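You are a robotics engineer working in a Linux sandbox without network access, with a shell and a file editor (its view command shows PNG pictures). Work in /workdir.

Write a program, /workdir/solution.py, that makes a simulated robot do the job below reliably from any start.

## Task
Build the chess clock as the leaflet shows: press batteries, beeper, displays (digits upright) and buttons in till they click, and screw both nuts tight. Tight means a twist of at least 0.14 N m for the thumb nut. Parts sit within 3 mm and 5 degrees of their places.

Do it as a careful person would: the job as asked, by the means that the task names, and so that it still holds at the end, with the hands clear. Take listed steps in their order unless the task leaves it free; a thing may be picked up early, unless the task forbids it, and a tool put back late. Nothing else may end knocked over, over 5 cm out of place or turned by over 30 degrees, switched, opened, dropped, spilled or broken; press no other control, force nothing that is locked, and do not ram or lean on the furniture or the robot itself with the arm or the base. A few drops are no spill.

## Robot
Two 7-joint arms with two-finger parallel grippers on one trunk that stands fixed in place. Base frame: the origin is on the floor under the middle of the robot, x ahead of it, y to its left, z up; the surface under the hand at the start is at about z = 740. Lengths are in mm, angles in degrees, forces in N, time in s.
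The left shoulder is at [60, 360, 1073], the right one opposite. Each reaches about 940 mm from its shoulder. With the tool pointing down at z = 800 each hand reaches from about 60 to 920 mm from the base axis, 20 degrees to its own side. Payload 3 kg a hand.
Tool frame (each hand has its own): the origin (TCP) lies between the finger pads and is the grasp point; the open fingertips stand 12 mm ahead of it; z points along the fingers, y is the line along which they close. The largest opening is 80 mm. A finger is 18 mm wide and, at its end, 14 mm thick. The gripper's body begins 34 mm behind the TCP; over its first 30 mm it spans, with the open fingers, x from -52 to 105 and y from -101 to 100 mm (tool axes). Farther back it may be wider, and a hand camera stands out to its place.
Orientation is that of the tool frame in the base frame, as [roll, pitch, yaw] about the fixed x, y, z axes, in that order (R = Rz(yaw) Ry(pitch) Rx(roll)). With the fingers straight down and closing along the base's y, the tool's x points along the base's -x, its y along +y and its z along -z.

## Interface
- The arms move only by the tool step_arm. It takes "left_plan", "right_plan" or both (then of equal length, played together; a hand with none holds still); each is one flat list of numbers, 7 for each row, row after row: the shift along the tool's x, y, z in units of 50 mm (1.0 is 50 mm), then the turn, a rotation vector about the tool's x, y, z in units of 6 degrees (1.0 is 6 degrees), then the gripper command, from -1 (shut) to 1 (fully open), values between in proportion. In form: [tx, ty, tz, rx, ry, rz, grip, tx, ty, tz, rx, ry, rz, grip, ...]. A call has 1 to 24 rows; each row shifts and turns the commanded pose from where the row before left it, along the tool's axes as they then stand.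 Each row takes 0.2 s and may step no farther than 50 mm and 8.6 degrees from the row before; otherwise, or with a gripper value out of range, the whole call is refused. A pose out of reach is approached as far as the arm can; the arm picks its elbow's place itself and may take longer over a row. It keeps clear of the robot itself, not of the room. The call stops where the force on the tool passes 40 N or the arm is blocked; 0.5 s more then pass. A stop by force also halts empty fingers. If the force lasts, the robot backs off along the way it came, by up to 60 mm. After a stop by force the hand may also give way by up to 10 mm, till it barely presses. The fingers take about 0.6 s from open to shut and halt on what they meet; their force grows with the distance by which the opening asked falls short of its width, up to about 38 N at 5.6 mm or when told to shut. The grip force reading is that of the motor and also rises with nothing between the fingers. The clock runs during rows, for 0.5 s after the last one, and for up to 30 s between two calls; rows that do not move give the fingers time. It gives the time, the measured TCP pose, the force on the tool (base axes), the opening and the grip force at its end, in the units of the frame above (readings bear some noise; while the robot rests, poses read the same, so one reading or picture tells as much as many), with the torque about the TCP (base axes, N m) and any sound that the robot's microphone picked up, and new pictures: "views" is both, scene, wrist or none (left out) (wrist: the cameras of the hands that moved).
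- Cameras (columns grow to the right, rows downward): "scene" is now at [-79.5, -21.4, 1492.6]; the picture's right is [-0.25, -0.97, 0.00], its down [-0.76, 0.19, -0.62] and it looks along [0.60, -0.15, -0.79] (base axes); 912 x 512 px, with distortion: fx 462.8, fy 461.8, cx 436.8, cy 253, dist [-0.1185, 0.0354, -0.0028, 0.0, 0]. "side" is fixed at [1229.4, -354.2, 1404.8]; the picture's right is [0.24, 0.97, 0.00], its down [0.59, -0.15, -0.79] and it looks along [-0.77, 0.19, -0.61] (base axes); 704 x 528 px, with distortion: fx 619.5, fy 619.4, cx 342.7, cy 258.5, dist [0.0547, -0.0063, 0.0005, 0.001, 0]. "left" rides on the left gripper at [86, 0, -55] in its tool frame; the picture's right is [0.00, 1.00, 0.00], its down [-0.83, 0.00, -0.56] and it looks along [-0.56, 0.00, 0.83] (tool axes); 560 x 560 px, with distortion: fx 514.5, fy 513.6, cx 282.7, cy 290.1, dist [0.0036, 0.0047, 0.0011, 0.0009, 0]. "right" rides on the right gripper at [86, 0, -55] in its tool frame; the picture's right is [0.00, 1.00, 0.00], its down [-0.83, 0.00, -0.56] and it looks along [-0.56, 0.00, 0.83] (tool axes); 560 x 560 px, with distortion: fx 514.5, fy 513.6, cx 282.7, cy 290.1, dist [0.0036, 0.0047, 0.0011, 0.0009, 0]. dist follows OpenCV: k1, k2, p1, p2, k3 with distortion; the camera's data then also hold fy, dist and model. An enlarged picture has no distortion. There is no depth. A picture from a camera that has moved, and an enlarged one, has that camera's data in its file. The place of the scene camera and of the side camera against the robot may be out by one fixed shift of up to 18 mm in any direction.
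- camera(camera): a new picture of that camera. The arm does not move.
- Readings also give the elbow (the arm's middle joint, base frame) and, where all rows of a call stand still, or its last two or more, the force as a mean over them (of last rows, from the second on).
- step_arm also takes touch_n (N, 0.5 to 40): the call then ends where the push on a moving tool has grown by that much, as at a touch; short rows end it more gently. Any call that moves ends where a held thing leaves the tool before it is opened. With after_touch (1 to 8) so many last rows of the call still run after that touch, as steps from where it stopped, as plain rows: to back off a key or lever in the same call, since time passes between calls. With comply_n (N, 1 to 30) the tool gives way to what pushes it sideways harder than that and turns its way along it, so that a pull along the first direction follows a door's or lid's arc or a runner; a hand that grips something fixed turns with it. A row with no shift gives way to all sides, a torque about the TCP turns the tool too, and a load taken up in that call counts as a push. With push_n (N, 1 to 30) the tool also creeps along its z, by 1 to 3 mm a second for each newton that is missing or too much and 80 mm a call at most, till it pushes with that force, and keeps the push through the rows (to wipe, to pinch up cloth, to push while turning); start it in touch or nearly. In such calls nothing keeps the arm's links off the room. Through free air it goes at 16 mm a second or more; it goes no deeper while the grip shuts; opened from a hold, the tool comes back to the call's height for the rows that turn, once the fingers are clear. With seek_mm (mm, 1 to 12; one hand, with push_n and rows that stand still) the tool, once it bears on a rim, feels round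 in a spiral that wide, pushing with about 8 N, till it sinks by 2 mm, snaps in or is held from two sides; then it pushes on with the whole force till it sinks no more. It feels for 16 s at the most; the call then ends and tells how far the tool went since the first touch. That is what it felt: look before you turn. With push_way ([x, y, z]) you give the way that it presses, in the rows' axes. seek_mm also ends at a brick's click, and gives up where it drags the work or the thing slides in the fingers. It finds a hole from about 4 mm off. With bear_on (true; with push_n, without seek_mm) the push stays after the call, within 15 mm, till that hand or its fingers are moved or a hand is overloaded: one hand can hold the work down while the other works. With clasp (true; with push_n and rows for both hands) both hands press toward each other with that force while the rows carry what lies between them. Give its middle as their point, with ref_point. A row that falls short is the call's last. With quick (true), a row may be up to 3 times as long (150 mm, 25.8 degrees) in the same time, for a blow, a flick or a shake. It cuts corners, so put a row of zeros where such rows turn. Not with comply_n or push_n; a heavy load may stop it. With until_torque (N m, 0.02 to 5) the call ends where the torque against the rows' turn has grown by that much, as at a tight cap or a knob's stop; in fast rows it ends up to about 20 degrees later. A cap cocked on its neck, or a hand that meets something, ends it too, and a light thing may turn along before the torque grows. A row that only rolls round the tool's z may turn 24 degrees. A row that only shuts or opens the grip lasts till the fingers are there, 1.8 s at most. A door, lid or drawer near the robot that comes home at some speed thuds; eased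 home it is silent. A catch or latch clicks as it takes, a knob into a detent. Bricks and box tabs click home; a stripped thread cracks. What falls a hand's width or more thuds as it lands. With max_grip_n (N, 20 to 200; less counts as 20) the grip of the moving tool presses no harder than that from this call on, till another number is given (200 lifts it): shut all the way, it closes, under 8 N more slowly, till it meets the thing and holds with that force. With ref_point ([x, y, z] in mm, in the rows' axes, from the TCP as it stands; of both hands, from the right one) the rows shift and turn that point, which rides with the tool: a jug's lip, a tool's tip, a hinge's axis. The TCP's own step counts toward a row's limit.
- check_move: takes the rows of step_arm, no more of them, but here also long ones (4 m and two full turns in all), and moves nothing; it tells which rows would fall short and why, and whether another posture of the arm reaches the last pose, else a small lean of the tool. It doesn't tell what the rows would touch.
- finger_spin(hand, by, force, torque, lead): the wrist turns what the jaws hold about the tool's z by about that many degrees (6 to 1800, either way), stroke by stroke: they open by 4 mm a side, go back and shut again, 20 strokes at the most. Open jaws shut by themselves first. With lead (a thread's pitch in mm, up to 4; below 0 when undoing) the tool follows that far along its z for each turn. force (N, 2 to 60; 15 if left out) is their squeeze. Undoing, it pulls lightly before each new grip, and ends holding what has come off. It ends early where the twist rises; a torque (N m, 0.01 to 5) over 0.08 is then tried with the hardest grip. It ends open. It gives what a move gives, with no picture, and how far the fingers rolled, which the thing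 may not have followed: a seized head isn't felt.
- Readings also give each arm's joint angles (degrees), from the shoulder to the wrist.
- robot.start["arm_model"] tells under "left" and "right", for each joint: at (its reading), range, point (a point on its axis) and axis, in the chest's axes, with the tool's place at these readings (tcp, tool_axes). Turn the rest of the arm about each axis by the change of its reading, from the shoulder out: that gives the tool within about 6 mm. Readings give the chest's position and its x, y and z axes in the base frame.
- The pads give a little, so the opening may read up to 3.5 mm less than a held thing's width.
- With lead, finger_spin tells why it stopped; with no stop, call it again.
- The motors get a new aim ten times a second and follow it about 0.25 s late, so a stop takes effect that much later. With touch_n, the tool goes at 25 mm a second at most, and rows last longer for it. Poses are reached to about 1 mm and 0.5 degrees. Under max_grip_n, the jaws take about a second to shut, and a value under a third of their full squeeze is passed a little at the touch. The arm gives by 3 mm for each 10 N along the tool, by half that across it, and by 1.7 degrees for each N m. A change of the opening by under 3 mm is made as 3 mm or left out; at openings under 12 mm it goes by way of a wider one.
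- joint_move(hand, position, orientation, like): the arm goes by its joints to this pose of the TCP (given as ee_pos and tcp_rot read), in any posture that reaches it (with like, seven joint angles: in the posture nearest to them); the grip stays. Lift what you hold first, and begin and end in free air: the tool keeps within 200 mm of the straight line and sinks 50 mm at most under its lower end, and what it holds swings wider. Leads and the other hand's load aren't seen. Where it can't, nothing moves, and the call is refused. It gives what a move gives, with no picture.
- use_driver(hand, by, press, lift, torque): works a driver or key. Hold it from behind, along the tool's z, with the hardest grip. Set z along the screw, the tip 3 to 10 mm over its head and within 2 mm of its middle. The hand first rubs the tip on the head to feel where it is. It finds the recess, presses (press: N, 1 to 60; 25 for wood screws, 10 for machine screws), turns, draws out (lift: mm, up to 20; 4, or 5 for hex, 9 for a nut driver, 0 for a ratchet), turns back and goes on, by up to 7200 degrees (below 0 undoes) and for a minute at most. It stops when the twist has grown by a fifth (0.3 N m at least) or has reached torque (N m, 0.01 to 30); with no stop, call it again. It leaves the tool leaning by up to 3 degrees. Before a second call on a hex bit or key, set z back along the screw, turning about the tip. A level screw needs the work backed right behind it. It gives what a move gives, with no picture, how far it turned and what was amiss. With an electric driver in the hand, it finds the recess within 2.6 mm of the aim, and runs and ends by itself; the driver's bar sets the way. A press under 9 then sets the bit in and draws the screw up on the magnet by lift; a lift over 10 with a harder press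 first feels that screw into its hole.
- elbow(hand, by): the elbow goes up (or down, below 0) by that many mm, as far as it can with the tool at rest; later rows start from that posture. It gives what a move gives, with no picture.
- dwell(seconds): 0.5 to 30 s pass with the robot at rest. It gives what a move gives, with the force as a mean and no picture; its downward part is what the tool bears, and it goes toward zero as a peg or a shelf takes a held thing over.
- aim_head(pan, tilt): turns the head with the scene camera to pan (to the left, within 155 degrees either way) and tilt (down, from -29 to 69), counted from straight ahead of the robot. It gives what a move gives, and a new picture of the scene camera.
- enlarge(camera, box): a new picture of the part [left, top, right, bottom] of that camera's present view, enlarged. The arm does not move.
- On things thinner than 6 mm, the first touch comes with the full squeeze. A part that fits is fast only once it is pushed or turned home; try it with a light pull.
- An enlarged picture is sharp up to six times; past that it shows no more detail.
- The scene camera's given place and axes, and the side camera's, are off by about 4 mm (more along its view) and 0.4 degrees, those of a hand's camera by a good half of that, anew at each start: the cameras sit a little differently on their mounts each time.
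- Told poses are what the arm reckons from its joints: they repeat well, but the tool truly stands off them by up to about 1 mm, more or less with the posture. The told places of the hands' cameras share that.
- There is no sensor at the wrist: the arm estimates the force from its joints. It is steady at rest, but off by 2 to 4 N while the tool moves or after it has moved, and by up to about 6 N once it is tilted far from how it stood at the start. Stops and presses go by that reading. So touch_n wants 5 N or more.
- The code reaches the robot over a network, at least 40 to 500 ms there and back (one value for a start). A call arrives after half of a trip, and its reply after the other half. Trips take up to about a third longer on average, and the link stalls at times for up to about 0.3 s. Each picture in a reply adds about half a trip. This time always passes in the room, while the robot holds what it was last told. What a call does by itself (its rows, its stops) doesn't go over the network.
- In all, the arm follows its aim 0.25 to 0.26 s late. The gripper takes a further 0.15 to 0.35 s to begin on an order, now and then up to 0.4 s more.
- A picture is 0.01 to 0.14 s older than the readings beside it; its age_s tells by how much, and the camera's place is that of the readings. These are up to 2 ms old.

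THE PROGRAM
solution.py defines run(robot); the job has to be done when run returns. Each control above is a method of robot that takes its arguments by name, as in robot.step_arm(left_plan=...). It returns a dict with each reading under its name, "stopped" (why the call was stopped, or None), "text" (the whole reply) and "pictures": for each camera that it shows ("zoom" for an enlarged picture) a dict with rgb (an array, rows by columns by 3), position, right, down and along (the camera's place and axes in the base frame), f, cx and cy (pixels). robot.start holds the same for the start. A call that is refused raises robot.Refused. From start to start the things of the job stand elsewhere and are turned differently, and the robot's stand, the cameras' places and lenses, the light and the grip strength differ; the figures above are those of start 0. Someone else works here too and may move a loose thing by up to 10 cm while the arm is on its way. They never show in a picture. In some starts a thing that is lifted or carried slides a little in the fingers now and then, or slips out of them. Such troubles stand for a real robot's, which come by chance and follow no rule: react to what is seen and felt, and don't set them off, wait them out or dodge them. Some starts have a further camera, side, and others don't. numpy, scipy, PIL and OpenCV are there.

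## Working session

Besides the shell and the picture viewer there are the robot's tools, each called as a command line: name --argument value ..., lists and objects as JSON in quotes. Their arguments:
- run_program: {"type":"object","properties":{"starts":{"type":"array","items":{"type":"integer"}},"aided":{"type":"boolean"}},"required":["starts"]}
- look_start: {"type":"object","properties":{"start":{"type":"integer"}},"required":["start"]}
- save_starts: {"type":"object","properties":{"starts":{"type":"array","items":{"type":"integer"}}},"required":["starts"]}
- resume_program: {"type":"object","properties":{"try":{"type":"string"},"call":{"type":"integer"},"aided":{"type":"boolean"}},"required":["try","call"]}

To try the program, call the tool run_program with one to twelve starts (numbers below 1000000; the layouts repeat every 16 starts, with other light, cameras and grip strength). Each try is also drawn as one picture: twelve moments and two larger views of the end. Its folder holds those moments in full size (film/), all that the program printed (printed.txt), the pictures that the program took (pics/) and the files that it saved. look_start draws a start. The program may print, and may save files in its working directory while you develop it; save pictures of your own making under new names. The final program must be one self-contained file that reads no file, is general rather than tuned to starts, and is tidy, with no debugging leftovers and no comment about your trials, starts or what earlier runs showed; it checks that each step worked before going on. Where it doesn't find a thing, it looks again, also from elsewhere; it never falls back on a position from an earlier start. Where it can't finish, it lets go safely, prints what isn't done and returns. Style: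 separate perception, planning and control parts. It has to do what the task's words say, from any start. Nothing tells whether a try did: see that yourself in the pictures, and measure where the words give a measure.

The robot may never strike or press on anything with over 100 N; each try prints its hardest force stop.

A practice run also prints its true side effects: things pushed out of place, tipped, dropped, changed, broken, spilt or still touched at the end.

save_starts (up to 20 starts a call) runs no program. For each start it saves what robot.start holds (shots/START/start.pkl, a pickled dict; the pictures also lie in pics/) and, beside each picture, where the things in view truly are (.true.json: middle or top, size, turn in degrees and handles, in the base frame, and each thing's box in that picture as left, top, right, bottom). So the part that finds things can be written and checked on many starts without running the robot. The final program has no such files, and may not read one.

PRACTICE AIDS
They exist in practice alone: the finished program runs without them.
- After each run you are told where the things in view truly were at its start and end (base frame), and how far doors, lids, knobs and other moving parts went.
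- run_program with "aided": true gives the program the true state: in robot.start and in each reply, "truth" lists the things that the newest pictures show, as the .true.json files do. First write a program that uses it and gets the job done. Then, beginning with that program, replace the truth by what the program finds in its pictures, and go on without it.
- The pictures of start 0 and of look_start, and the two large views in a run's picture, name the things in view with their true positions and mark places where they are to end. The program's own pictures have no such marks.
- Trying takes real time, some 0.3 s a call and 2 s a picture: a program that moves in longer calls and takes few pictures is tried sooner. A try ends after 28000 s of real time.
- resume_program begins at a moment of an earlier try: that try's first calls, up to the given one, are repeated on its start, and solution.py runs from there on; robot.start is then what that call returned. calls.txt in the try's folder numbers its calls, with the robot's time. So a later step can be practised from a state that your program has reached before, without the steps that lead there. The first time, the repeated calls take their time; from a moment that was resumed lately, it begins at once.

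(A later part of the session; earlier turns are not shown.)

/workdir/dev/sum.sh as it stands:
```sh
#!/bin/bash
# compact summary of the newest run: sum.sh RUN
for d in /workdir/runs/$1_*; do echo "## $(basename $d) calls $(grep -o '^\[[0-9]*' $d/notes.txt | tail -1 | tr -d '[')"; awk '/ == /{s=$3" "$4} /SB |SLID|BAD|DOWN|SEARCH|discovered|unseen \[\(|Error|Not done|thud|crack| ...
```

run_program --starts '[58,59,60,61,62,63,66,67,70,71,72,73]' --aided true

```text
start 58: the program ran to its end; ended at 2007 s after 867 calls; force stops 0; side effects: none; picture: runs/042_start58/film.png
truly, at the start (base frame, mm): clock case middle [660.0, -30.0, 764.0], turned -90.0 degrees; circuit board middle [789.0, 167.0, 752.0], turned 78.0 degrees; rocker bar middle [609.0, -219.0, 760.0], turned -91.0 degrees; clock cover middle [802.0, -305.0, 754.0], turned -106.0 degrees; white plunger middle [569.0, -235.0, 766.0], turned -15.0 degrees; black plunger middle [618.0, -482.0, 758.0], turned -115.0 degrees; battery middle [613.0, 137.0, 754.0], turned -96.0 degrees; battery middle [654.0, 142.0, 755.0], turned 76.0 degrees; beeper middle [756.0, 344.0, 755.0], turned 22.0 degrees; clock display middle [509.0, 187.0, 747.0], turned -106.0 degrees; clock display middle [761.0, -64.0, 747.0], turned 167.0 degrees; push button middle [573.0, 96.0, 746.0], turned -101.0 degrees; push button middle [628.0, -324.0, 754.0], turned 89.0 degrees; push button middle [737.0, -168.0, 746.0], turned -58.0 degrees; push button middle [699.0, -150.0, 746.0], turned 120.0 degrees; thumb nut middle [561.0, -97.0, 747.0], turned -134.0 degrees
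truly, at the end (base frame, mm): clock case middle [657.0, -35.0, 764.0], turned -90.0 degrees; circuit board middle [643.0, -35.0, 770.0], turned -90.0 degrees; rocker bar middle [691.0, -34.0, 770.0], turned -90.0 degrees; clock cover middle [657.0, -35.0, 780.0], turned -90.0 degrees; white plunger middle [691.0, 15.0, 794.0], turned -1.0 degrees; black plunger middle [691.0, -85.0, 793.0], turned -71.0 degrees; battery middle [643.0, -75.0, 755.0], turned -90.0 degrees; battery middle [643.0, 5.0, 755.0], turned 90.0 degrees; beeper middle [643.0, -35.0, 753.0], turned -52.0 degrees; clock display middle [655.0, 7.0, 773.0], turned -90.0 degrees; clock display middle [655.0, -77.0, 773.0], turned -90.0 degrees; push button middle [625.0, 4.0, 777.0], turned 0.0 degrees; push button middle [625.0, -74.0, 777.0], turned -12.0 degrees; push button middle [625.0, -48.0, 777.0], turned -47.0 degrees; push button middle [625.0, -22.0, 777.0], turned -135.0 degrees; thumb nut middle [625.0, -107.0, 788.0], turned -122.0 degrees
The chess clock is built.

start 59: the program ran to its end; ended at 1728 s after 938 calls; force stops 0; side effects: none; picture: runs/042_start59/film.png
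truly, at the start (base frame, mm): clock case middle [553.0, -18.0, 764.0], turned 177.0 degrees; circuit board middle [728.0, 108.0, 747.0], turned -110.0 degrees; rocker bar middle [572.0, -180.0, 760.0], turned -90.0 degrees; clock cover middle [705.0, -201.0, 754.0], turned -95.0 degrees; white plunger middle [651.0, -331.0, 758.0], turned 138.0 degrees; black plunger middle [802.0, -255.0, 758.0], turned 166.0 degrees; battery middle [617.0, 401.0, 755.0], turned -25.0 degrees; battery middle [528.0, 306.0, 755.0], turned -14.0 degrees; beeper middle [597.0, 102.0, 747.0], turned -93.0 degrees; clock display middle [753.0, 279.0, 751.0], turned 139.0 degrees; clock display middle [519.0, 171.0, 752.0], turned -124.0 degrees; push button middle [529.0, 103.0, 746.0], turned -177.0 degrees; push button middle [440.0, -223.0, 746.0], turned 153.0 degrees; push button middle [533.0, -438.0, 746.0], turned 171.0 degrees; push button middle [436.0, -161.0, 746.0], turned -89.0 degrees; thumb nut middle [621.0, -334.0, 750.0], turned -91.0 degrees
truly, at the end (base frame, mm): clock case middle [554.0, -20.0, 764.0], turned 175.0 degrees; circuit board middle [555.0, -5.0, 770.0], turned 175.0 degrees; rocker bar middle [551.0, -53.0, 770.0], turned 175.0 degrees; clock cover middle [554.0, -19.0, 780.0], turned 175.0 degrees; white plunger middle [601.0, -57.0, 794.0], turned -166.0 degrees; black plunger middle [502.0, -49.0, 793.0], turned -169.0 degrees; battery middle [515.0, -3.0, 755.0], turned -5.0 degrees; battery middle [595.0, -9.0, 755.0], turned -4.0 degrees; beeper middle [555.0, -6.0, 753.0], turned -19.0 degrees; clock display middle [596.0, -20.0, 773.0], turned 175.0 degrees; clock display middle [512.0, -14.0, 773.0], turned 175.0 degrees; push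 button middle [570.0, 12.0, 777.0], turned 130.0 degrees; push button middle [518.0, 16.0, 777.0], turned -128.0 degrees; push button middle [595.0, 10.0, 777.0], turned -95.0 degrees; push button middle [544.0, 14.0, 777.0], turned -162.0 degrees; thumb nut middle [484.0, 18.0, 788.0], turned -149.0 degrees
The chess clock is built.

start 60: the program ran to its end; ended at 1729 s after 764 calls; force stops 0; side effects: none; picture: runs/042_start60/film.png
truly, at the start (base frame, mm): clock case middle [656.0, 73.0, 764.0], turned 1.0 degrees; circuit board middle [759.0, 212.0, 759.0], turned -141.0 degrees; rocker bar middle [622.0, -180.0, 760.0], turned -90.0 degrees; clock cover middle [774.0, -167.0, 754.0], turned -172.0 degrees; white plunger middle [734.0, -281.0, 758.0], turned 66.0 degrees; black plunger middle [552.0, -52.0, 758.0], turned -75.0 degrees; battery middle [494.0, 320.0, 747.0], turned 157.0 degrees; battery middle [697.0, -47.0, 747.0], turned -12.0 degrees; beeper middle [515.0, 97.0, 747.0], turned -55.0 degrees; clock display middle [502.0, 183.0, 747.0], turned 122.0 degrees; clock display middle [645.0, 402.0, 747.0], turned -94.0 degrees; push button middle [814.0, 73.0, 746.0], turned 152.0 degrees; push button middle [763.0, -25.0, 746.0], turned 102.0 degrees; push button middle [532.0, -175.0, 754.0], turned -97.0 degrees; push button middle [633.0, -466.0, 746.0], turned -150.0 degrees; thumb nut middle [526.0, -434.0, 747.0], turned 122.0 degrees
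truly, at the end (base frame, mm): clock case middle [657.0, 70.0, 764.0], turned 1.0 degrees; circuit board middle [657.0, 56.0, 770.0], turned 1.0 degrees; rocker bar middle [657.0, 104.0, 770.0], turned 0.0 degrees; clock cover middle [657.0, 70.0, 780.0], turned 1.0 degrees; white plunger middle [608.0, 104.0, 794.0], turned 112.0 degrees; black plunger middle [708.0, 105.0, 793.0], turned -47.0 degrees; battery middle [617.0, 55.0, 755.0], turned -179.0 degrees; battery middle [697.0, 56.0, 755.0], turned 1.0 degrees; beeper middle [657.0, 56.0, 753.0], turned 21.0 degrees; clock display middle [699.0, 69.0, 773.0], turned 1.0 degrees; clock display middle [615.0, 68.0, 773.0], turned 1.0 degrees; push button middle [696.0, 39.0, 777.0], turned 49.0 degrees; push button middle [618.0, 38.0, 777.0], turned -91.0 degrees; push button middle [644.0, 38.0, 777.0], turned -38.0 degrees; push button middle [670.0, 38.0, 777.0], turned -128.0 degrees; thumb nut middle [731.0, 39.0, 788.0], turned 107.0 degrees
The chess clock is built.

start 61: the program ran to its end; ended at 1729 s after 821 calls; force stops 0; side effects: none; picture: runs/042_start61/film.png
truly, at the start (base frame, mm): clock case middle [633.0, 39.0, 764.0], turned -91.0 degrees; circuit board middle [671.0, 227.0, 762.0], turned 85.0 degrees; rocker bar middle [566.0, -158.0, 760.0], turned -88.0 degrees; clock cover middle [704.0, -198.0, 754.0], turned -97.0 degrees; white plunger middle [787.0, -369.0, 758.0], turned 93.0 degrees; black plunger middle [560.0, -394.0, 758.0], turned 17.0 degrees; battery middle [516.0, 447.0, 747.0], turned 17.0 degrees; battery middle [491.0, 196.0, 755.0], turned 162.0 degrees; beeper middle [434.0, 228.0, 747.0], turned 69.0 degrees; clock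 display middle [521.0, 64.0, 747.0], turned 103.0 degrees; clock display middle [460.0, 106.0, 747.0], turned -90.0 degrees; push button middle [754.0, 78.0, 746.0], turned -82.0 degrees; push button middle [468.0, 17.0, 746.0], turned -54.0 degrees; push button middle [591.0, -249.0, 754.0], turned -102.0 degrees; push button middle [528.0, -124.0, 754.0], turned -60.0 degrees; thumb nut middle [425.0, -372.0, 747.0], turned -2.0 degrees
truly, at the end (base frame, mm): clock case middle [633.0, 38.0, 764.0], turned -91.0 degrees; circuit board middle [619.0, 38.0, 770.0], turned -91.0 degrees; rocker bar middle [667.0, 37.0, 770.0], turned -91.0 degrees; clock cover middle [634.0, 38.0, 780.0], turned -91.0 degrees; white plunger middle [670.0, 88.0, 793.0], turned 137.0 degrees; black plunger middle [667.0, -12.0, 794.0], turned 45.0 degrees; battery middle [620.0, 78.0, 755.0], turned -91.0 degrees; battery middle [619.0, -2.0, 755.0], turned 89.0 degrees; beeper middle [619.0, 38.0, 753.0], turned 53.0 degrees; clock display middle [631.0, -4.0, 773.0], turned -91.0 degrees; clock display middle [632.0, 80.0, 773.0], turned -91.0 degrees; push button middle [601.0, 26.0, 777.0], turned -29.0 degrees; push button middle [602.0, 78.0, 777.0], turned 1.0 degrees; push button middle [601.0, 0.0, 777.0], turned 178.0 degrees; push button middle [602.0, 52.0, 777.0], turned 45.0 degrees; thumb nut middle [600.0, -35.0, 788.0], turned -8.0 degrees
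The chess clock is built.

start 62: the program ran to its end; ended at 1883 s after 932 calls; force stops 0; side effects: none; picture: runs/042_start62/film.png
truly, at the start (base frame, mm): clock case middle [635.0, 66.0, 764.0], turned 11.0 degrees; circuit board middle [777.0, 283.0, 752.0], turned -90.0 degrees; rocker bar middle [622.0, -180.0, 760.0], turned -90.0 degrees; clock cover middle [850.0, -320.0, 754.0], turned -26.0 degrees; white plunger middle [522.0, -186.0, 766.0], turned -169.0 degrees; black plunger middle [523.0, -350.0, 766.0], turned 7.0 degrees; battery middle [497.0, 176.0, 747.0], turned -136.0 degrees; battery middle [609.0, 396.0, 755.0], turned 170.0 degrees; beeper middle [563.0, -51.0, 747.0], turned -42.0 degrees; clock display middle [498.0, 258.0, 747.0], turned -130.0 degrees; clock display middle [600.0, 222.0, 755.0], turned -6.0 degrees; push button middle [783.0, -87.0, 746.0], turned 10.0 degrees; push button middle [513.0, -17.0, 746.0], turned -111.0 degrees; push button middle [517.0, -64.0, 746.0], turned 178.0 degrees; push button middle [537.0, -112.0, 754.0], turned -69.0 degrees; thumb nut middle [775.0, -196.0, 747.0], turned -120.0 degrees
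truly, at the end (base frame, mm): clock case middle [636.0, 62.0, 764.0], turned 13.0 degrees; circuit board middle [639.0, 48.0, 770.0], turned 13.0 degrees; rocker bar middle [629.0, 95.0, 770.0], turned -167.0 degrees; clock cover middle [636.0, 62.0, 780.0], turned 13.0 degrees; white plunger middle [580.0, 85.0, 794.0], turned -141.0 degrees; black plunger middle [678.0, 106.0, 793.0], turned 50.0 degrees; battery middle [600.0, 39.0, 755.0], turned 13.0 degrees; battery middle [678.0, 57.0, 755.0], turned -167.0 degrees; beeper middle [639.0, 48.0, 753.0], turned -90.0 degrees; clock display middle [595.0, 50.0, 773.0], turned 13.0 degrees; clock display middle [677.0, 69.0, 773.0], turned 13.0 degrees; push button middle [630.0, 28.0, 777.0], turned -32.0 degrees; push button middle [605.0, 22.0, 777.0], turned 102.0 degrees; push button middle [655.0, 33.0, 777.0], turned -117.0 degrees; push button middle [681.0, 39.0, 777.0], turned 59.0 degrees; thumb nut middle [572.0, 14.0, 788.0], turned -147.0 degrees
The chess clock is built.

start 63: the program ran to its end; ended at 1602 s after 825 calls; force stops 0; side effects: clock button on the floor; picture: runs/042_start63/film.png
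truly, at the start (base frame, mm): clock case middle [671.0, 11.0, 764.0], turned -178.0 degrees; circuit board middle [719.0, 171.0, 759.0], turned -59.0 degrees; rocker bar middle [586.0, -163.0, 760.0], turned -91.0 degrees; clock cover middle [723.0, -242.0, 754.0], turned -90.0 degrees; white plunger middle [458.0, -210.0, 758.0], turned 103.0 degrees; black plunger middle [563.0, -431.0, 758.0], turned -92.0 degrees; battery middle [454.0, 116.0, 747.0], turned -116.0 degrees; battery middle [526.0, 38.0, 747.0], turned -136.0 degrees; beeper middle [559.0, 329.0, 755.0], turned 164.0 degrees; clock display middle [522.0, 249.0, 755.0], turned -91.0 degrees; clock display middle [581.0, 414.0, 747.0], turned -19.0 degrees; push button middle [462.0, 242.0, 746.0], turned -125.0 degrees; push button middle [553.0, -111.0, 754.0], turned -19.0 degrees; push button middle [736.0, -399.0, 746.0], turned -2.0 degrees; push button middle [450.0, -36.0, 746.0], turned 74.0 degrees; thumb nut middle [662.0, -119.0, 747.0], turned 177.0 degrees
truly, at the end (base frame, mm): clock case middle [671.0, 12.0, 764.0], turned -177.0 degrees; circuit board middle [480.0, 119.0, 751.0], turned 100.0 degrees; rocker bar middle [586.0, -163.0, 760.0], turned -91.0 degrees; clock cover middle [723.0, -242.0, 754.0], turned -90.0 degrees; white plunger middle [458.0, -210.0, 758.0], turned 103.0 degrees; black plunger middle [563.0, -431.0, 758.0], turned -92.0 degrees; battery middle [710.0, 28.0, 755.0], turned 3.0 degrees; battery middle [630.0, 24.0, 755.0], turned -177.0 degrees; beeper middle [670.0, 26.0, 753.0], turned -164.0 degrees; clock display middle [461.0, 158.0, 752.0], turned 100.0 degrees; clock display middle [475.0, 75.0, 752.0], turned 100.0 degrees; push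 button middle [494.0, 135.0, 760.0], turned -51.0 degrees; push button middle [-203.0, 740.0, 7.0], turned 141.0 degrees; push button middle [503.0, 83.0, 760.0], turned -166.0 degrees; push button middle [498.0, 109.0, 760.0], turned 53.0 degrees; thumb nut middle [662.0, -119.0, 747.0], turned 177.0 degrees
Not done: put the button 4 in; put the rocker bar in; put the cover in; put the left nut in; tighten the left nut; put the right nut in; tighten the right nut;

start 66: the program ran to its end; ended at 2561 s after 1161 calls; force stops 0; side effects: none; picture: runs/042_start66/film.png
truly, at the start (base frame, mm): clock case middle [790.0, -53.0, 764.0], turned -90.0 degrees; circuit board middle [846.0, 225.0, 753.0], turned -174.0 degrees; rocker bar middle [672.0, -280.0, 760.0], turned -90.0 degrees; clock cover middle [838.0, -382.0, 754.0], turned 37.0 degrees; white plunger middle [604.0, -532.0, 758.0], turned -100.0 degrees; black plunger middle [836.0, -245.0, 758.0], turned -58.0 degrees; battery middle [677.0, 29.0, 747.0], turned -177.0 degrees; battery middle [562.0, 32.0, 747.0], turned 160.0 degrees; beeper middle [697.0, -18.0, 747.0], turned -23.0 degrees; clock display middle [583.0, -85.0, 747.0], turned 78.0 degrees; clock display middle [694.0, -152.0, 747.0], turned 40.0 degrees; push button middle [532.0, -428.0, 746.0], turned 120.0 degrees; push button middle [616.0, -161.0, 746.0], turned -18.0 degrees; push button middle [627.0, -238.0, 754.0], turned -147.0 degrees; push button middle [754.0, -220.0, 746.0], turned 133.0 degrees; thumb nut middle [645.0, -36.0, 747.0], turned 122.0 degrees
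truly, at the end (base frame, mm): clock case middle [597.0, -29.0, 764.0], turned -88.0 degrees; circuit board middle [583.0, -30.0, 770.0], turned -88.0 degrees; rocker bar middle [631.0, -27.0, 770.0], turned -88.0 degrees; clock cover middle [597.0, -29.0, 780.0], turned -88.0 degrees; white plunger middle [631.0, 23.0, 794.0], turned -53.0 degrees; black plunger middle [633.0, -77.0, 793.0], turned -55.0 degrees; battery middle [584.0, -69.0, 755.0], turned -88.0 degrees; battery middle [582.0, 11.0, 755.0], turned 92.0 degrees; beeper middle [583.0, -29.0, 753.0], turned -7.0 degrees; clock display middle [594.0, 13.0, 773.0], turned -88.0 degrees; clock display middle [597.0, -71.0, 773.0], turned -88.0 degrees; push button middle [567.0, -69.0, 777.0], turned -76.0 degrees; push button middle [565.0, -17.0, 777.0], turned -131.0 degrees; push button middle [566.0, -43.0, 777.0], turned -44.0 degrees; push button middle [564.0, 9.0, 777.0], turned -1.0 degrees; thumb nut middle [563.0, 43.0, 788.0], turned -112.0 degrees
The chess clock is built.

start 67: the program ran to its end; ended at 1880 s after 980 calls; force stops 0; side effects: none; picture: runs/042_start67/film.png
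truly, at the start (base frame, mm): clock case middle [746.0, -32.0, 764.0], turned -89.0 degrees; circuit board middle [648.0, 426.0, 756.0], turned -82.0 degrees; rocker bar middle [622.0, -180.0, 760.0], turned -90.0 degrees; clock cover middle [752.0, -234.0, 754.0], turned 108.0 degrees; white plunger middle [476.0, -236.0, 758.0], turned 15.0 degrees; black plunger middle [648.0, -370.0, 766.0], turned -95.0 degrees; battery middle [563.0, 125.0, 747.0], turned -77.0 degrees; battery middle [667.0, 108.0, 747.0], turned -19.0 degrees; beeper middle [506.0, -59.0, 747.0], turned -112.0 degrees; clock display middle [509.0, 386.0, 755.0], turned -18.0 degrees; clock display middle [729.0, 222.0, 752.0], turned 147.0 degrees; push button middle [728.0, 112.0, 746.0], turned 170.0 degrees; push button middle [588.0, 20.0, 746.0], turned -116.0 degrees; push button middle [484.0, 75.0, 746.0], turned 125.0 degrees; push button middle [835.0, -85.0, 746.0], turned -35.0 degrees; thumb nut middle [586.0, -22.0, 747.0], turned 154.0 degrees
truly, at the end (base frame, mm): clock case middle [613.0, -11.0, 764.0], turned -162.0 degrees; circuit board middle [608.0, 3.0, 770.0], turned -162.0 degrees; rocker bar middle [624.0, -43.0, 770.0], turned -162.0 degrees; clock cover middle [613.0, -11.0, 780.0], turned -162.0 degrees; white plunger middle [671.0, -28.0, 794.0], turned 33.0 degrees; black plunger middle [576.0, -59.0, 793.0], turned -32.0 degrees; battery middle [647.0, 14.0, 755.0], turned -162.0 degrees; battery middle [571.0, -10.0, 755.0], turned -162.0 degrees; beeper middle [609.0, 2.0, 753.0], turned -124.0 degrees; clock display middle [572.0, -22.0, 773.0], turned -162.0 degrees; clock display middle [652.0, 4.0, 773.0], turned -162.0 degrees; push button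 middle [590.0, 16.0, 777.0], turned 61.0 degrees; push button middle [615.0, 24.0, 777.0], turned 160.0 degrees; push button middle [640.0, 32.0, 777.0], turned -68.0 degrees; push button middle [566.0, 8.0, 777.0], turned 18.0 degrees; thumb nut middle [673.0, 42.0, 788.0], turned -75.0 degrees
The chess clock is built.

start 70: the program ran to its end; ended at 2052 s after 979 calls; force stops 0; side effects: none; picture: runs/042_start70/film.png
truly, at the start (base frame, mm): clock case middle [518.0, -144.0, 764.0], turned -76.0 degrees; circuit board middle [703.0, -155.0, 747.0], turned 83.0 degrees; rocker bar middle [539.0, -336.0, 760.0], turned -89.0 degrees; clock cover middle [649.0, -347.0, 754.0], turned -89.0 degrees; white plunger middle [478.0, -449.0, 766.0], turned -143.0 degrees; black plunger middle [500.0, -619.0, 758.0], turned 124.0 degrees; battery middle [665.0, -16.0, 747.0], turned 89.0 degrees; battery middle [402.0, -111.0, 747.0], turned -24.0 degrees; beeper middle [475.0, 115.0, 755.0], turned -39.0 degrees; clock display middle [407.0, -36.0, 747.0], turned 72.0 degrees; clock display middle [650.0, 180.0, 755.0], turned 36.0 degrees; push button middle [740.0, -338.0, 746.0], turned 143.0 degrees; push button middle [625.0, -167.0, 746.0], turned 57.0 degrees; push button middle [415.0, -189.0, 746.0], turned 172.0 degrees; push button middle [639.0, -492.0, 746.0], turned 179.0 degrees; thumb nut middle [501.0, -350.0, 755.0], turned 68.0 degrees
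truly, at the end (base frame, mm): clock case middle [510.0, -150.0, 764.0], turned -79.0 degrees; circuit board middle [497.0, -153.0, 770.0], turned -79.0 degrees; rocker bar middle [543.0, -144.0, 770.0], turned -78.0 degrees; clock cover middle [510.0, -150.0, 780.0], turned -79.0 degrees; white plunger middle [535.0, -94.0, 794.0], turned -87.0 degrees; black plunger middle [554.0, -193.0, 793.0], turned 180.0 degrees; battery middle [489.0, -114.0, 755.0], turned 101.0 degrees; battery middle [504.0, -192.0, 755.0], turned -79.0 degrees; beeper middle [497.0, -153.0, 753.0], turned 1.0 degrees; clock display middle [501.0, -109.0, 773.0], turned -79.0 degrees; clock display middle [517.0, -192.0, 773.0], turned -79.0 degrees; push button middle [487.0, -195.0, 777.0], turned -21.0 degrees; push button middle [472.0, -118.0, 777.0], turned -170.0 degrees; push button middle [477.0, -144.0, 777.0], turned -124.0 degrees; push button middle [482.0, -169.0, 777.0], turned 143.0 degrees; thumb nut middle [465.0, -85.0, 788.0], turned 66.0 degrees
The chess clock is built.

start 71: the program ran to its end; ended at 2645 s after 1113 calls; force stops 0; side effects: none; picture: runs/042_start71/film.png
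truly, at the start (base frame, mm): clock case middle [725.0, 7.0, 764.0], turned -90.0 degrees; circuit board middle [738.0, 198.0, 763.0], turned -67.0 degrees; rocker bar middle [672.0, -180.0, 760.0], turned -90.0 degrees; clock cover middle [877.0, -284.0, 754.0], turned -22.0 degrees; white plunger middle [813.0, -111.0, 758.0], turned 172.0 degrees; black plunger middle [857.0, -135.0, 758.0], turned 147.0 degrees; battery middle [586.0, 404.0, 747.0], turned -18.0 degrees; battery middle [594.0, 242.0, 755.0], turned 49.0 degrees; beeper middle [630.0, -11.0, 747.0], turned -134.0 degrees; clock display middle [839.0, 238.0, 747.0], turned -75.0 degrees; clock display middle [534.0, 194.0, 747.0], turned -105.0 degrees; push button middle [825.0, -49.0, 746.0], turned 12.0 degrees; push button middle [616.0, -61.0, 746.0], turned -1.0 degrees; push button middle [574.0, 5.0, 746.0], turned -136.0 degrees; push button middle [622.0, 31.0, 746.0], turned 13.0 degrees; thumb nut middle [628.0, -312.0, 755.0], turned -54.0 degrees
truly, at the end (base frame, mm): clock case middle [618.0, 24.0, 764.0], turned 2.0 degrees; circuit board middle [619.0, 10.0, 770.0], turned 3.0 degrees; rocker bar middle [617.0, 58.0, 770.0], turned -177.0 degrees; clock cover middle [618.0, 24.0, 780.0], turned 2.0 degrees; white plunger middle [857.0, -91.0, 749.0], turned 152.0 degrees; black plunger middle [857.0, -135.0, 758.0], turned 147.0 degrees; battery middle [579.0, 9.0, 755.0], turned 2.0 degrees; battery middle [659.0, 11.0, 755.0], turned -178.0 degrees; beeper middle [619.0, 10.0, 753.0], turned 80.0 degrees; clock display middle [660.0, 24.0, 773.0], turned 2.0 degrees; clock display middle [576.0, 20.0, 773.0], turned 3.0 degrees; push button middle [632.0, -7.0,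 777.0], turned -132.0 degrees; push button middle [658.0, -6.0, 777.0], turned -41.0 degrees; push button middle [580.0, -10.0, 777.0], turned 101.0 degrees; push button middle [606.0, -8.0, 777.0], turned -42.0 degrees; thumb nut middle [692.0, -5.0, 788.0], turned -79.0 degrees
Not done: put the white plunger in; put the black plunger in.

start 72: the program ran to its end; ended at 1970 s after 1029 calls; force stops 0; side effects: none; picture: runs/042_start72/film.png
truly, at the start (base frame, mm): clock case middle [801.0, 42.0, 764.0], turned -89.0 degrees; circuit board middle [609.0, 403.0, 757.0], turned 166.0 degrees; rocker bar middle [682.0, -83.0, 760.0], turned -91.0 degrees; clock cover middle [817.0, -204.0, 754.0], turned -110.0 degrees; white plunger middle [628.0, -160.0, 766.0], turned 104.0 degrees; black plunger middle [658.0, 151.0, 758.0], turned -2.0 degrees; battery middle [869.0, 219.0, 747.0], turned -107.0 degrees; battery middle [524.0, 189.0, 747.0], turned 102.0 degrees; beeper middle [712.0, 117.0, 747.0], turned -83.0 degrees; clock display middle [577.0, 43.0, 747.0], turned 19.0 degrees; clock display middle [588.0, 237.0, 754.0], turned -131.0 degrees; push button middle [650.0, -18.0, 754.0], turned -142.0 degrees; push button middle [677.0, 44.0, 746.0], turned -42.0 degrees; push button middle [683.0, -356.0, 746.0], turned -103.0 degrees; push button middle [653.0, -267.0, 754.0], turned 164.0 degrees; thumb nut middle [623.0, -317.0, 747.0], turned 123.0 degrees
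truly, at the end (base frame, mm): clock case middle [582.0, 89.0, 764.0], turned -89.0 degrees; circuit board middle [569.0, 89.0, 770.0], turned -89.0 degrees; rocker bar middle [617.0, 89.0, 770.0], turned -89.0 degrees; clock cover middle [582.0, 89.0, 780.0], turned -89.0 degrees; white plunger middle [616.0, 140.0, 793.0], turned 135.0 degrees; black plunger middle [617.0, 40.0, 794.0], turned -47.0 degrees; battery middle [569.0, 49.0, 755.0], turned 91.0 degrees; battery middle [567.0, 129.0, 755.0], turned -89.0 degrees; beeper middle [568.0, 89.0, 753.0], turned -112.0 degrees; clock display middle [582.0, 47.0, 773.0], turned -89.0 degrees; clock display middle [580.0, 131.0, 773.0], turned -89.0 degrees; push button middle [551.0, 101.0, 777.0], turned 9.0 degrees; push button middle [551.0, 75.0, 777.0], turned 134.0 degrees; push button middle [550.0, 127.0, 777.0], turned 0.0 degrees; push button middle [552.0, 49.0, 777.0], turned 119.0 degrees; thumb nut middle [552.0, 15.0, 788.0], turned 146.0 degrees
The chess clock is built.

start 73: the program ran to its end; ended at 1896 s after 884 calls; force stops 0; side effects: none; picture: runs/042_start73/film.png
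truly, at the start (base frame, mm): clock case middle [646.0, -56.0, 764.0], turned 89.0 degrees; circuit board middle [749.0, 128.0, 759.0], turned -23.0 degrees; rocker bar middle [642.0, -261.0, 760.0], turned -90.0 degrees; clock cover middle [750.0, -310.0, 754.0], turned -90.0 degrees; white plunger middle [569.0, -382.0, 766.0], turned -79.0 degrees; black plunger middle [615.0, -516.0, 758.0], turned 81.0 degrees; battery middle [496.0, 169.0, 747.0], turned 101.0 degrees; battery middle [755.0, -137.0, 747.0], turned 99.0 degrees; beeper middle [501.0, -44.0, 747.0], turned -109.0 degrees; clock display middle [519.0, 284.0, 747.0], turned -88.0 degrees; clock display middle [589.0, 141.0, 755.0], turned -18.0 degrees; push button middle [899.0, -318.0, 746.0], turned -73.0 degrees; push button middle [668.0, -510.0, 746.0], turned 61.0 degrees; push button middle [842.0, -156.0, 746.0], turned -16.0 degrees; push button middle [711.0, -184.0, 746.0], turned 79.0 degrees; thumb nut middle [516.0, -452.0, 750.0], turned 103.0 degrees
truly, at the end (base frame, mm): clock case middle [644.0, -57.0, 764.0], turned 90.0 degrees; circuit board middle [659.0, -58.0, 770.0], turned 90.0 degrees; rocker bar middle [611.0, -57.0, 770.0], turned -90.0 degrees; clock cover middle [645.0, -57.0, 780.0], turned 90.0 degrees; white plunger middle [611.0, -108.0, 793.0], turned -49.0 degrees; black plunger middle [611.0, -7.0, 794.0], turned 126.0 degrees; battery middle [658.0, -97.0, 755.0], turned 90.0 degrees; battery middle [659.0, -17.0, 755.0], turned 90.0 degrees; beeper middle [658.0, -57.0, 753.0], turned -107.0 degrees; clock display middle [647.0, -16.0, 773.0], turned 90.0 degrees; clock display middle [647.0, -100.0, 773.0], turned 90.0 degrees; push button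 middle [677.0, -19.0, 777.0], turned -141.0 degrees; push button middle [677.0, -97.0, 777.0], turned 2.0 degrees; push button middle [677.0, -71.0, 777.0], turned 43.0 degrees; push button middle [677.0, -45.0, 777.0], turned -45.0 degrees; thumb nut middle [677.0, 16.0, 788.0], turned 34.0 degrees
The chess clock is built.
```

```bash
cd /workdir; ls; ls runs | tail -15; dev/sum.sh 042 | head -120
```

```text
dev
pics
runs
shots
solution.py
src
start0
tmp
041_start55
041_start56
041_start57
042_start58
042_start59
042_start60
042_start61
042_start62
042_start63
042_start66
042_start67
042_start70
042_start71
042_start72
042_start73
## 042_start58 calls 865
  right battery: [133]  SB the right battery does not go in
  right battery: [137]  held battery [0.2, -0.1, 2.6, -0.0, -1.7, 0.0] sup0.89 SLID
  button 4: [474]  DOWN button right at [ 500.  -100.   746.5], turned 90.0, tilted 90.0
## 042_start59 calls 936
  left battery: [95]  SB the left battery does not go in
  left battery: [99]  held battery [1.1, 0.0, -2.0, 0.0, 0.7, 0.2] sup0.84 SLID
  right battery: [132]  held battery [1.8, 0.0, -2.2, 0.0, 1.1, 0.1] sup0.82 SLID
  button 3: [422]  DOWN button right at [450.   80.  746.5], turned 90.0, tilted 90.0
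  button 4: [491]  SB the fingers closed to 0.0 mm on the button
  button 4: [521]  held button [1.7, -0.0, -4.8, 0.0, 1.4, 0.0] sup0.79 SLID
  button 4: [526]  DOWN button right at [680.  -50.  746.5], turned -90.0, tilted 90.0
  right nut: [762]  DOWN nut right at [ 660.  -120.   749.8], turned -90.0, tilted 90.0
## 042_start60 calls 762
  board : [173]  held board [-1.6, 0.0, 3.3, -0.1, -8.8, -0.1] sup0.52 SLID
  cover : [536]  held cover [0.0, -0.1, 7.0, 0.2, 0.3, -0.1] sup0.79 SLID
## 042_start61 calls 819
  button 3: [392]  DOWN button left at [730.   40.  746.5], turned -90.0, tilted 90.0
  button 4: [495]  DOWN button left at [530. -40. 740.], turned -90.0, tilted 0.0
## 042_start62 calls 930
  right display: [243]  SB the left arm was stopped: stopped in row 4 (left hand): the held thing left the tool; the commanded pose is now the measured one
  cover : [552]  SB the fingers closed to 0.0 mm on the cover
  right nut: [723]  DOWN nut left at [680. -40. 740.], turned 90.0, tilted 0.0
  right nut: [740]  SB the left arm was stopped: stopped in row 4 (left hand): the held thing left the tool; the commanded pose is now the measured one
  right nut: [792]  held nut [1.2, 0.1, 0.0, 0.1, 3.1, -0.0] sup0.79 SLID
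## 042_start63 calls 825
  left battery: [69]  SB the left arm was stopped: stopped in row 18 (left hand): the held thing left the tool; the commanded pose is now the measured one
  left battery: [104]  DOWN battery left at [540.   50.  747.2], turned 90.0, tilted 90.0
  button 4: [530]  DOWN button left at [480. -40. 740.], turned 90.0, tilted 0.0
  button 4: [551]    ! step_arm thud stopped in row 10 (right hand): the held thing left the tool; the commanded pose is now the measured one
  button 4: [551]  SB the right arm was stopped: stopped in row 10 (right hand): the held thing left the tool; the commanded pose is now the measured one
  button 4: [552]    ! dwell thud 
  button 4: [563]  survey unseen [('button', 1)]
  button 4: [563]  SEARCH button
  button 4: [566]  discovered button [711.1, 46.6, 777.1] 7
  button 4: [592]  SB the left arm fell short of its aim
  button 4: [596]  held button [-4.7, -0.2, -0.6, -0.0, -1.8, 0.0] sup0.39 SLID
  button 4: [601]  DOWN button left at [560. 100. 740.], turned 90.0, tilted 0.0
  button 4: [628]  SB the fingers closed to 0.0 mm on the button
  button 4: [658]  SB the clock is not where it was
  button 4: [667]  DOWN button left at [520. 110. 740.], turned 90.0, tilted 0.0
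  button 4: [696]  SB the clock is not where it was
  button 4: [701]  SB the clock is not where it was
  button 4: [710]  DOWN button left at [520. 110. 740.], turned -90.0, tilted 0.0
  button 4: [734]  SB the left fingers met something
  button 4: [764]  SB the clock is not where it was
  button 4: [773]  DOWN button left at [520. 110. 740.], turned 90.0, tilted 0.0
  button 4: [802]  SB the clock is not where it was
  button 4: [807]  SB the clock is not where it was
  button 4: [816]  DOWN button left at [500. 110. 740.], turned 90.0, tilted 0.0
  button 4: Not done: put the button 4 in; put the rocker bar in; put the cover in; put the left nut in; tighten the left nut; put the right nut in; tighten the r
## 042_start66 calls 1159
  : [50]  DOWN display right at [550. 150. 740.], turned 90.0, tilted 0.0
  : [75]  DOWN battery left at [550.  250.  747.2], turned 90.0, tilted 90.0
  : [100]  DOWN battery right at [ 760.  -300.   747.2], turned 90.0, tilted 90.0
  : [129]  DOWN nut left at [550. 330. 740.], turned -90.0, tilted 0.0
  : [156]  DOWN case right at [600. -30. 740.], turned -90.1, tilted 0.0
  right battery: [266]  SB the right battery does not go in
  button 4: [615]  DOWN button right at [700.  -20.  746.5], turned 90.0, tilted 90.0
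  black plunger: [931]    ! step_arm thud 
  black plunger: [933]  SB the black plunger is not where it was
  black plunger: [952]  SB there is no room for the fingers round the black plunger
  black plunger: [976]  SB there is no room for the fingers round the black plunger
  black plunger: [988]  SEARCH black plunger
  black plunger: [1023]  discovered black plunger [843.1, -282.1, 748.9] 74
  black plunger: [1036]  SB there is no room for the fingers round the black plunger
  black plunger: [1062]  SB there is no room for the fingers round the black plunger
  black plunger: [1086]  SB there is no room for the fingers round the black plunger
## 042_start67 calls 978
  : [52]  SB the fingers closed to 0.0 mm on the nut
  : [88]  SB the nut does not sit in the fingers as it did
  : [90]  SB the left arm was stopped: stopped in row 1 (left hand): the held thing left the tool; the commanded pose is now the measured one
  : [131]  DOWN button left at [770.  160.  746.5], turned -60.0, tilted 90.0
  : [150]  held case [3.6, -0.0, -2.3, 0.0, 1.6, -0.1] sup0.30 SLID
  : [155]  DOWN case left at [620. -10. 740.], turned -163.9, tilted 0.0
  right display: [384]  SB the left arm was stopped: stopped in row 7 (left hand): the held thing left the tool; the commanded pose is now the measured one
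  button 1: [495]  held button [0.9, -0.2, 3.9, 0.1, -0.2, 0.0] sup0.81 SLID
  button 4: [659]  DOWN button left at [640. 100. 740.], turned -90.0, tilted 0.0
## 042_start70 calls 977
  left battery: [78]  SB the right arm was stopped: stopped in row 3 (right hand): the held thing left the tool; the commanded pose is now the measured one
  left battery: [104]  SB the right arm was stopped: stopped in row 3 (right hand): the held thing left the tool; the commanded pose is now the measured one
  left battery: [131]  SB the fingers closed to 0.0 mm on the battery
  left display: [290]  SB the left arm was stopped: stopped in row 4 (left hand): the held thing left the tool; the commanded pose is now the measured one
  right display: [356]  DOWN display left at [690. -10. 740.], turned 90.0, tilted 0.0
  button 4: [577]  DOWN button right at [ 620.  -130.   746.5], turned 90.0, tilted 90.0
  right nut: [801]  SB the right arm was stopped: stopped in row 4 (right hand): the held thing left the tool; the commanded pose is now the measured one
## 042_start71 calls 1110
  : [50]  DOWN button left at [660.  390.  746.5], turned 90.0, tilted 90.0
  : [76]  DOWN button right at [ 760.  -120.   746.5], turned -90.0, tilted 90.0
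  : [102]  DOWN beeper left at [550. 470. 740.], turned -90.0, tilted 0.0
  : [126]  DOWN case left at [620.  30. 740.], turned -0.3, tilted 0.0
  right nut: [814]  SB the right nut does not get tight
  white plunger: [864]  SB there is no room for the fingers round the white plunger
  white plunger: [881]  SB there is no room for the fingers round the white plunger
  white plunger: [891]  SEARCH white plunger
  white plunger: [900]  discovered white plunger [857.2, -90.3, 748.9] 74
  white plunger: [909]  SB there is no room for the fingers round the white plunger
  white plunger: [919]  SEARCH white plunger
  white plunger: [928]  discovered white plunger [857.1, -90.3, 748.9] 74
  white plunger: [937]  SB there is no room for the fingers round the white plunger
  white plunger: [947]  SEARCH white plunger
  white plunger: [956]  discovered white plunger [857.1, -90.2, 748.9] 74
  white plunger: [965]  SB there is no room for the fingers round the white plunger
  white plunger: [975]  SEARCH white plunger
  white plunger: [984]  discovered white plunger [856.8, -90.3, 748.9] 74
  white plunger: [994]  SB there is no room for the fingers round the white plunger
  white plunger: [1005]  SEARCH white plunger
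  white plunger: [1014]  discovered white plunger [857.0, -90.5, 748.9] 74
  white plunger: [1023]  SB there is no room for the fingers round the white plunger
  white plunger: [1033]  SEARCH white plunger
  white plunger: [1042]  discovered white plunger [856.9, -90.3, 748.9] 74
  white plunger: [1052]  SB there is no room for the fingers round the white plunger
  white plunger: [1063]  SEARCH white plunger
  white plunger: [1072]  discovered white plunger [857.2, -90.2, 748.9] 74
  white plunger: [1081]  SB there is no room for the fingers round the white plunger
  white plunger: [1091]  SEARCH white plunger
  white plunger: [1100]  discovered white plunger [857.2, -90.2, 748.9] 74
  white plunger: [1110]  SB there is no room for the fingers round the white plunger
  white plunger: Not done: put the white plunger in; put the black plunger in.
## 042_start72 calls 1027
```

```bash
cd /workdir; cat src/70_job.py; cat src/64_handler.py
```

```text
# ======================================================================================
# The job
# ======================================================================================


class Job:
    """The leaflet's steps in their order, each tried again after a setback."""

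    ATTEMPTS = 10

    def __init__(self, robot):
        self.crew = Crew(Link(robot))
        self.world = self.crew.world
        self.inspector = Inspector(self.crew)
        self.handler = Handler(self.crew, self.inspector)
        self.fitter = Fitter(self.crew, self.inspector, self.handler)

    def steps(self):
        """The name and action of each step, and whether the later ones depend on it."""
        yield "find the parts", self.inspector.begin, True
        yield "bring the case within reach", self.bring_case_near, True
        yield "check the hands' cameras", self.calibrate_hands, True
        for slot in SLOTS:
            yield f"put the {slot.name} in", functools.partial(self.install, slot), True
            if slot.kind is NUT:
                yield f"tighten the {slot.name}", functools.partial(self.fitter.tighten, slot), False

    def calibrate_hands(self):
        for arm in self.crew.arms:
            if not arm.calibrated:
                self.inspector.calibrate_hand(arm)

    def clear_away(self, things, pose):
        """Takes things to where they are not in the way of the case at that pose."""
        for thing in things:
            self.handler.put_aside(self.handler.pick_up([thing]), [pose(CASE.shape.corners * [1.3, 1.5, 1])])

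    def bring_case_near(self):
        if self.crew.planner().slots_in_reach():
            return
        clock, sites = self.world.clock, FloorPlan(self.world, self.crew.arms).site()
        if not sites:
            raise Setback("there is no room for the case nearer by")
        self.clear_away(self.world.parts_within(sites[0], FloorPlan.ELBOW_ROOM), sites[0])
        self.handler.set_down(self.handler.pick_up([clock]), sites)
        self.inspector.survey()
        if not self.crew.planner().slots_in_reach():
            raise Setback("the case is still too far off")

    def candidates(self, kind):
        """The things of a kind to choose from; those that keep failing are searched for anew."""
        world = self.world
        if all(len(world.mishaps_at(thing)) > 1 for thing in world.of_kind(kind)):
            world.things = world.others(*world.of_kind(kind))
            self.inspector.search(kind)
        strays = world.parts_within(world.clock.pose, -3)
        self.clear_away([thing for thing in strays if thing.kind is not kind], world.clock.pose)
        return [thing for thing in strays if thing.kind is kind] or world.of_kind(kind)

    def fetch(self, slot):
        """Gets a part into a hand that can put it into the slot; returns that arm."""
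        for _ in range(4):
            arm = next((arm for arm in self.crew.arms if arm.load), None)
            arm = arm or self.handler.pick_up(self.candidates(slot.kind), slot)
            planner = self.crew.planner()
            if not planner.placement(arm, arm.load, slot) and planner.taking(arm, arm.load):
                arm = self.handler.hand_over(arm)
            if planner.placement(arm, arm.load, slot):
                return arm
            self.handler.put_aside(arm)
        raise Setback(f"the {slot.name} cannot be brought to the clock")

    def install(self, slot):
        if slot not in self.world.seated:
            self.fitter.insert(self.fetch(slot), slot)
        self.fitter.settle(slot)

    def recover(self, kept=None):
        """Sees what the hands still hold; unless that is of the kept kind, puts it down and looks round."""
        arms = self.crew.arms
        self.crew.link.call("dwell", seconds=1)
        for arm in arms:
            arm.aim = arm.pose
            if arm.load and arm.width < arm.load.width - 4:
                arm.load = None
        if all(arm.load for arm in arms):
            self.handler.release(arms[0], 8)
        for arm in arms:
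            if arm.load and arm.load.kind is not kept:
                self.handler.put_aside(arm)
        if not any(arm.load for arm in arms):
            self.inspector.survey()

    def persist(self, action):
        """Tells whether the action has worked out in one of its attempts."""
        wanted = next((slot.kind for slot in SLOTS if slot not in self.world.seated), None)
        for attempt in range(self.ATTEMPTS):
            try:
                if attempt:
                    self.recover(wanted if attempt % 2 else None)
                action()
                return True
            except (Setback, ValueError, IndexError, cv2.error) as setback:
                print(f"Setback: {setback}.")
        return False

    def withdraw(self):
        """Puts down what the hands hold and takes them clear."""
        if any(arm.load for arm in self.crew.arms):
            self.recover()
        self.crew.park(*self.crew.arms)

    def run(self):
        undone, going = [], True
        for name, action, needed in self.steps():
            if not (going and self.persist(action)):
                undone.append(name)
                going = going and not needed
        if not self.persist(self.withdraw):
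            undone.append("take the hands clear")
        print("Not done: " + "; ".join(undone) + "." if undone else "The chess clock is built.")


def run(robot):
    Job(robot).run()
class Handler:
    """Picks things up, passes them from hand to hand and sets them down."""

    def __init__(self, crew, inspector):
        self.crew, self.inspector, self.world = crew, inspector, crew.world

    def look_from(self, pick, backs):
        pose = self.crew.planner().lookout(pick.arm, pick.tool, backs)
        if pose is None:
            raise Setback(f"there is no room to look at the {pick.thing.kind.name}")
        self.crew.travel(pick.arm, pose)

    def pick_up(self, things, slot=None):
        """Lifts the handiest of the things, with a grasp chosen at close sight; returns the arm."""
        planner = self.crew.planner(lenient=True)
        pick = cheapest(planner.pick(thing, slot) for thing in things)
        if pick is None:
            raise Setback(f"the {things[0].kind.name} is out of reach")
        arm, thing = pick.arm, pick.thing
        try:
            arm.opening = 80
            self.look_from(pick, (150, 120, 90))
            self.inspector.look_over(arm, thing)
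            pick = self.crew.planner().pick(thing, slot, [arm]) or self.hemmed_in(arm, thing)
            self.look_from(pick, (65, 80, 100))
            self.inspector.look_closely(arm, thing)
            tool = thing.kind.rolled(thing.pose) @ pick.grasp.pose
            arm.opening = pick.opening
            self.reach_in(arm, tool, 22)
            self.grip(arm, thing, pick.grasp, tool)
        except Setback:
            self.world.mishaps.append(pick)
            raise
        self.world.things.remove(thing)
        arm.move(arm.aim.advanced(-30), shift=10)
        return arm

    def hemmed_in(self, arm, thing):
        """Gives a pick up; from the second time on, it first draws the thing out with the fingertips."""
        planner = self.crew.planner(lenient=True)
        top = np.r_[thing.centre[:2], thing.outline[:, 2].max() + FINGERTIP + 12]
        over = planner.upright_at(top, 0, thing.pose.yaw, [arm])
        if over and self.world.mishaps_at(thing):
            arm.opening = 0
            self.crew.travel(arm, over.pose)
            if arm.feel(-18 * Z_AXIS, 5):
                arm.play(arm.rows_along([arm.aim.shifted(planner.way_out(arm, thing))], 3), push_n=4)
            arm.move(arm.pose.lifted(30), shift=10)
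        raise Setback(f"there is no room for the fingers round the {thing.kind.name}")

    def reach_in(self, arm, tool, depth):
        """Brings the open fingers round a thing, giving way if they meet anything."""
        arm.glide(tool.advanced(-depth), tool.R[:, 2])
        if arm.feel(tool.R[:, 2] * depth, 9, 5) and np.linalg.norm(arm.pose.p - tool.p) > 1.5:
            arm.move(arm.pose.advanced(-depth - 10), shift=10)
            raise Setback(f"the {arm.name} fingers met something")

    def grip(self, arm, thing, grasp, tool):
        """Shuts the fingers; the pads square the thing, but what the tool is off along them remains."""
        arm.set_opening(0)
        if not -3.6 < arm.width - grasp.width < 1.5:
            width = arm.width
            arm.set_opening(max(width, grasp.width) + 5)
            arm.move(arm.aim.advanced(-40), shift=10)
            raise Setback(f"the fingers closed to {width:.1f} mm on the {thing.kind.name}")
        error = (tool.inverse() @ arm.pose).offset_from(Pose()) * [1, 0, 1, 0, 1, 0]
        arm.load = Load(thing, (grasp.pose @ Pose().nudged(error)).inverse(), grasp.width)

    def release(self, arm, spare=4.0):
        """Opens the fingers and draws them off."""
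        arm.set_opening((arm.load or arm).width + spare)
        arm.load = None
        arm.move(arm.aim.advanced(-25), shift=6, leeway=np.inf)

    def hand_over(self, giver):
        """Passes a part to the other hand, which takes it from its top."""
        planner, load = self.crew.planner(), giver.load
        taker, meeting = planner.other(giver), planner.meeting(giver)
        if meeting is None:
            raise Setback("there is no room for the hands to meet")
        self.crew.travel(giver, meeting.tool)
        self.inspector.check_load(giver)
        taker.opening = 80
        self.crew.travel(taker, (giver.pose @ self.taking(giver).tool).advanced(-70), alone=False)
        seen = self.inspector.look_across(taker, giver)
        grasp = self.taking(giver).grasp
        taker.opening = grasp.width + 8
        self.reach_in(taker, seen @ grasp.pose, 14)
        self.grip(taker, load.thing, grasp, seen @ grasp.pose)
        self.release(giver, 8)
        giver.move(giver.aim.advanced(-50))
        return taker

    def taking(self, giver):
        taking = self.crew.planner().taking(giver, giver.load)
        if taking is None:
            raise Setback(f"the {giver.load.kind.name} has slid in the fingers")
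        return taking

    def set_down(self, arm, poses):
        """Puts the load down at the first of these poses that the hand can get to."""
        load, planner = arm.load, self.crew.planner()
        handy = (pose for pose in poses if planner.stance(arm, load.tool_for(pose).lifted(3), load.width + 6) < 25)
        pose = next(handy, None)
        if pose is None:
            raise Setback(f"there is no room to put the {load.kind.name} down")
        self.crew.travel(arm, load.tool_for(pose).lifted(60))
        with contextlib.suppress(Setback):
            self.inspector.check_load(arm)
        tool = load.tool_for(pose)
        arm.move(tool.lifted(35), shift=12)
        for _ in range(2):
            if arm.height_over(tool) > 1.5:
                arm.feel(-(arm.height_over(tool) + 3) * Z_AXIS, 6, 3)
        load.thing.pose, load.thing.doubt = pose, 2.0
        self.world.things.append(load.thing)
        self.release(arm, 6)

    def put_aside(self, arm, kept_free=()):
        load = arm.load
        rest = min(load.kind.rests, key=lambda rest: load.tool_for(rest).R[2, 2] + rest.p[2] / 1000)
        self.set_down(arm, FloorPlan(self.world, self.crew.arms).spots(arm, load.thing, rest, kept_free))
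```

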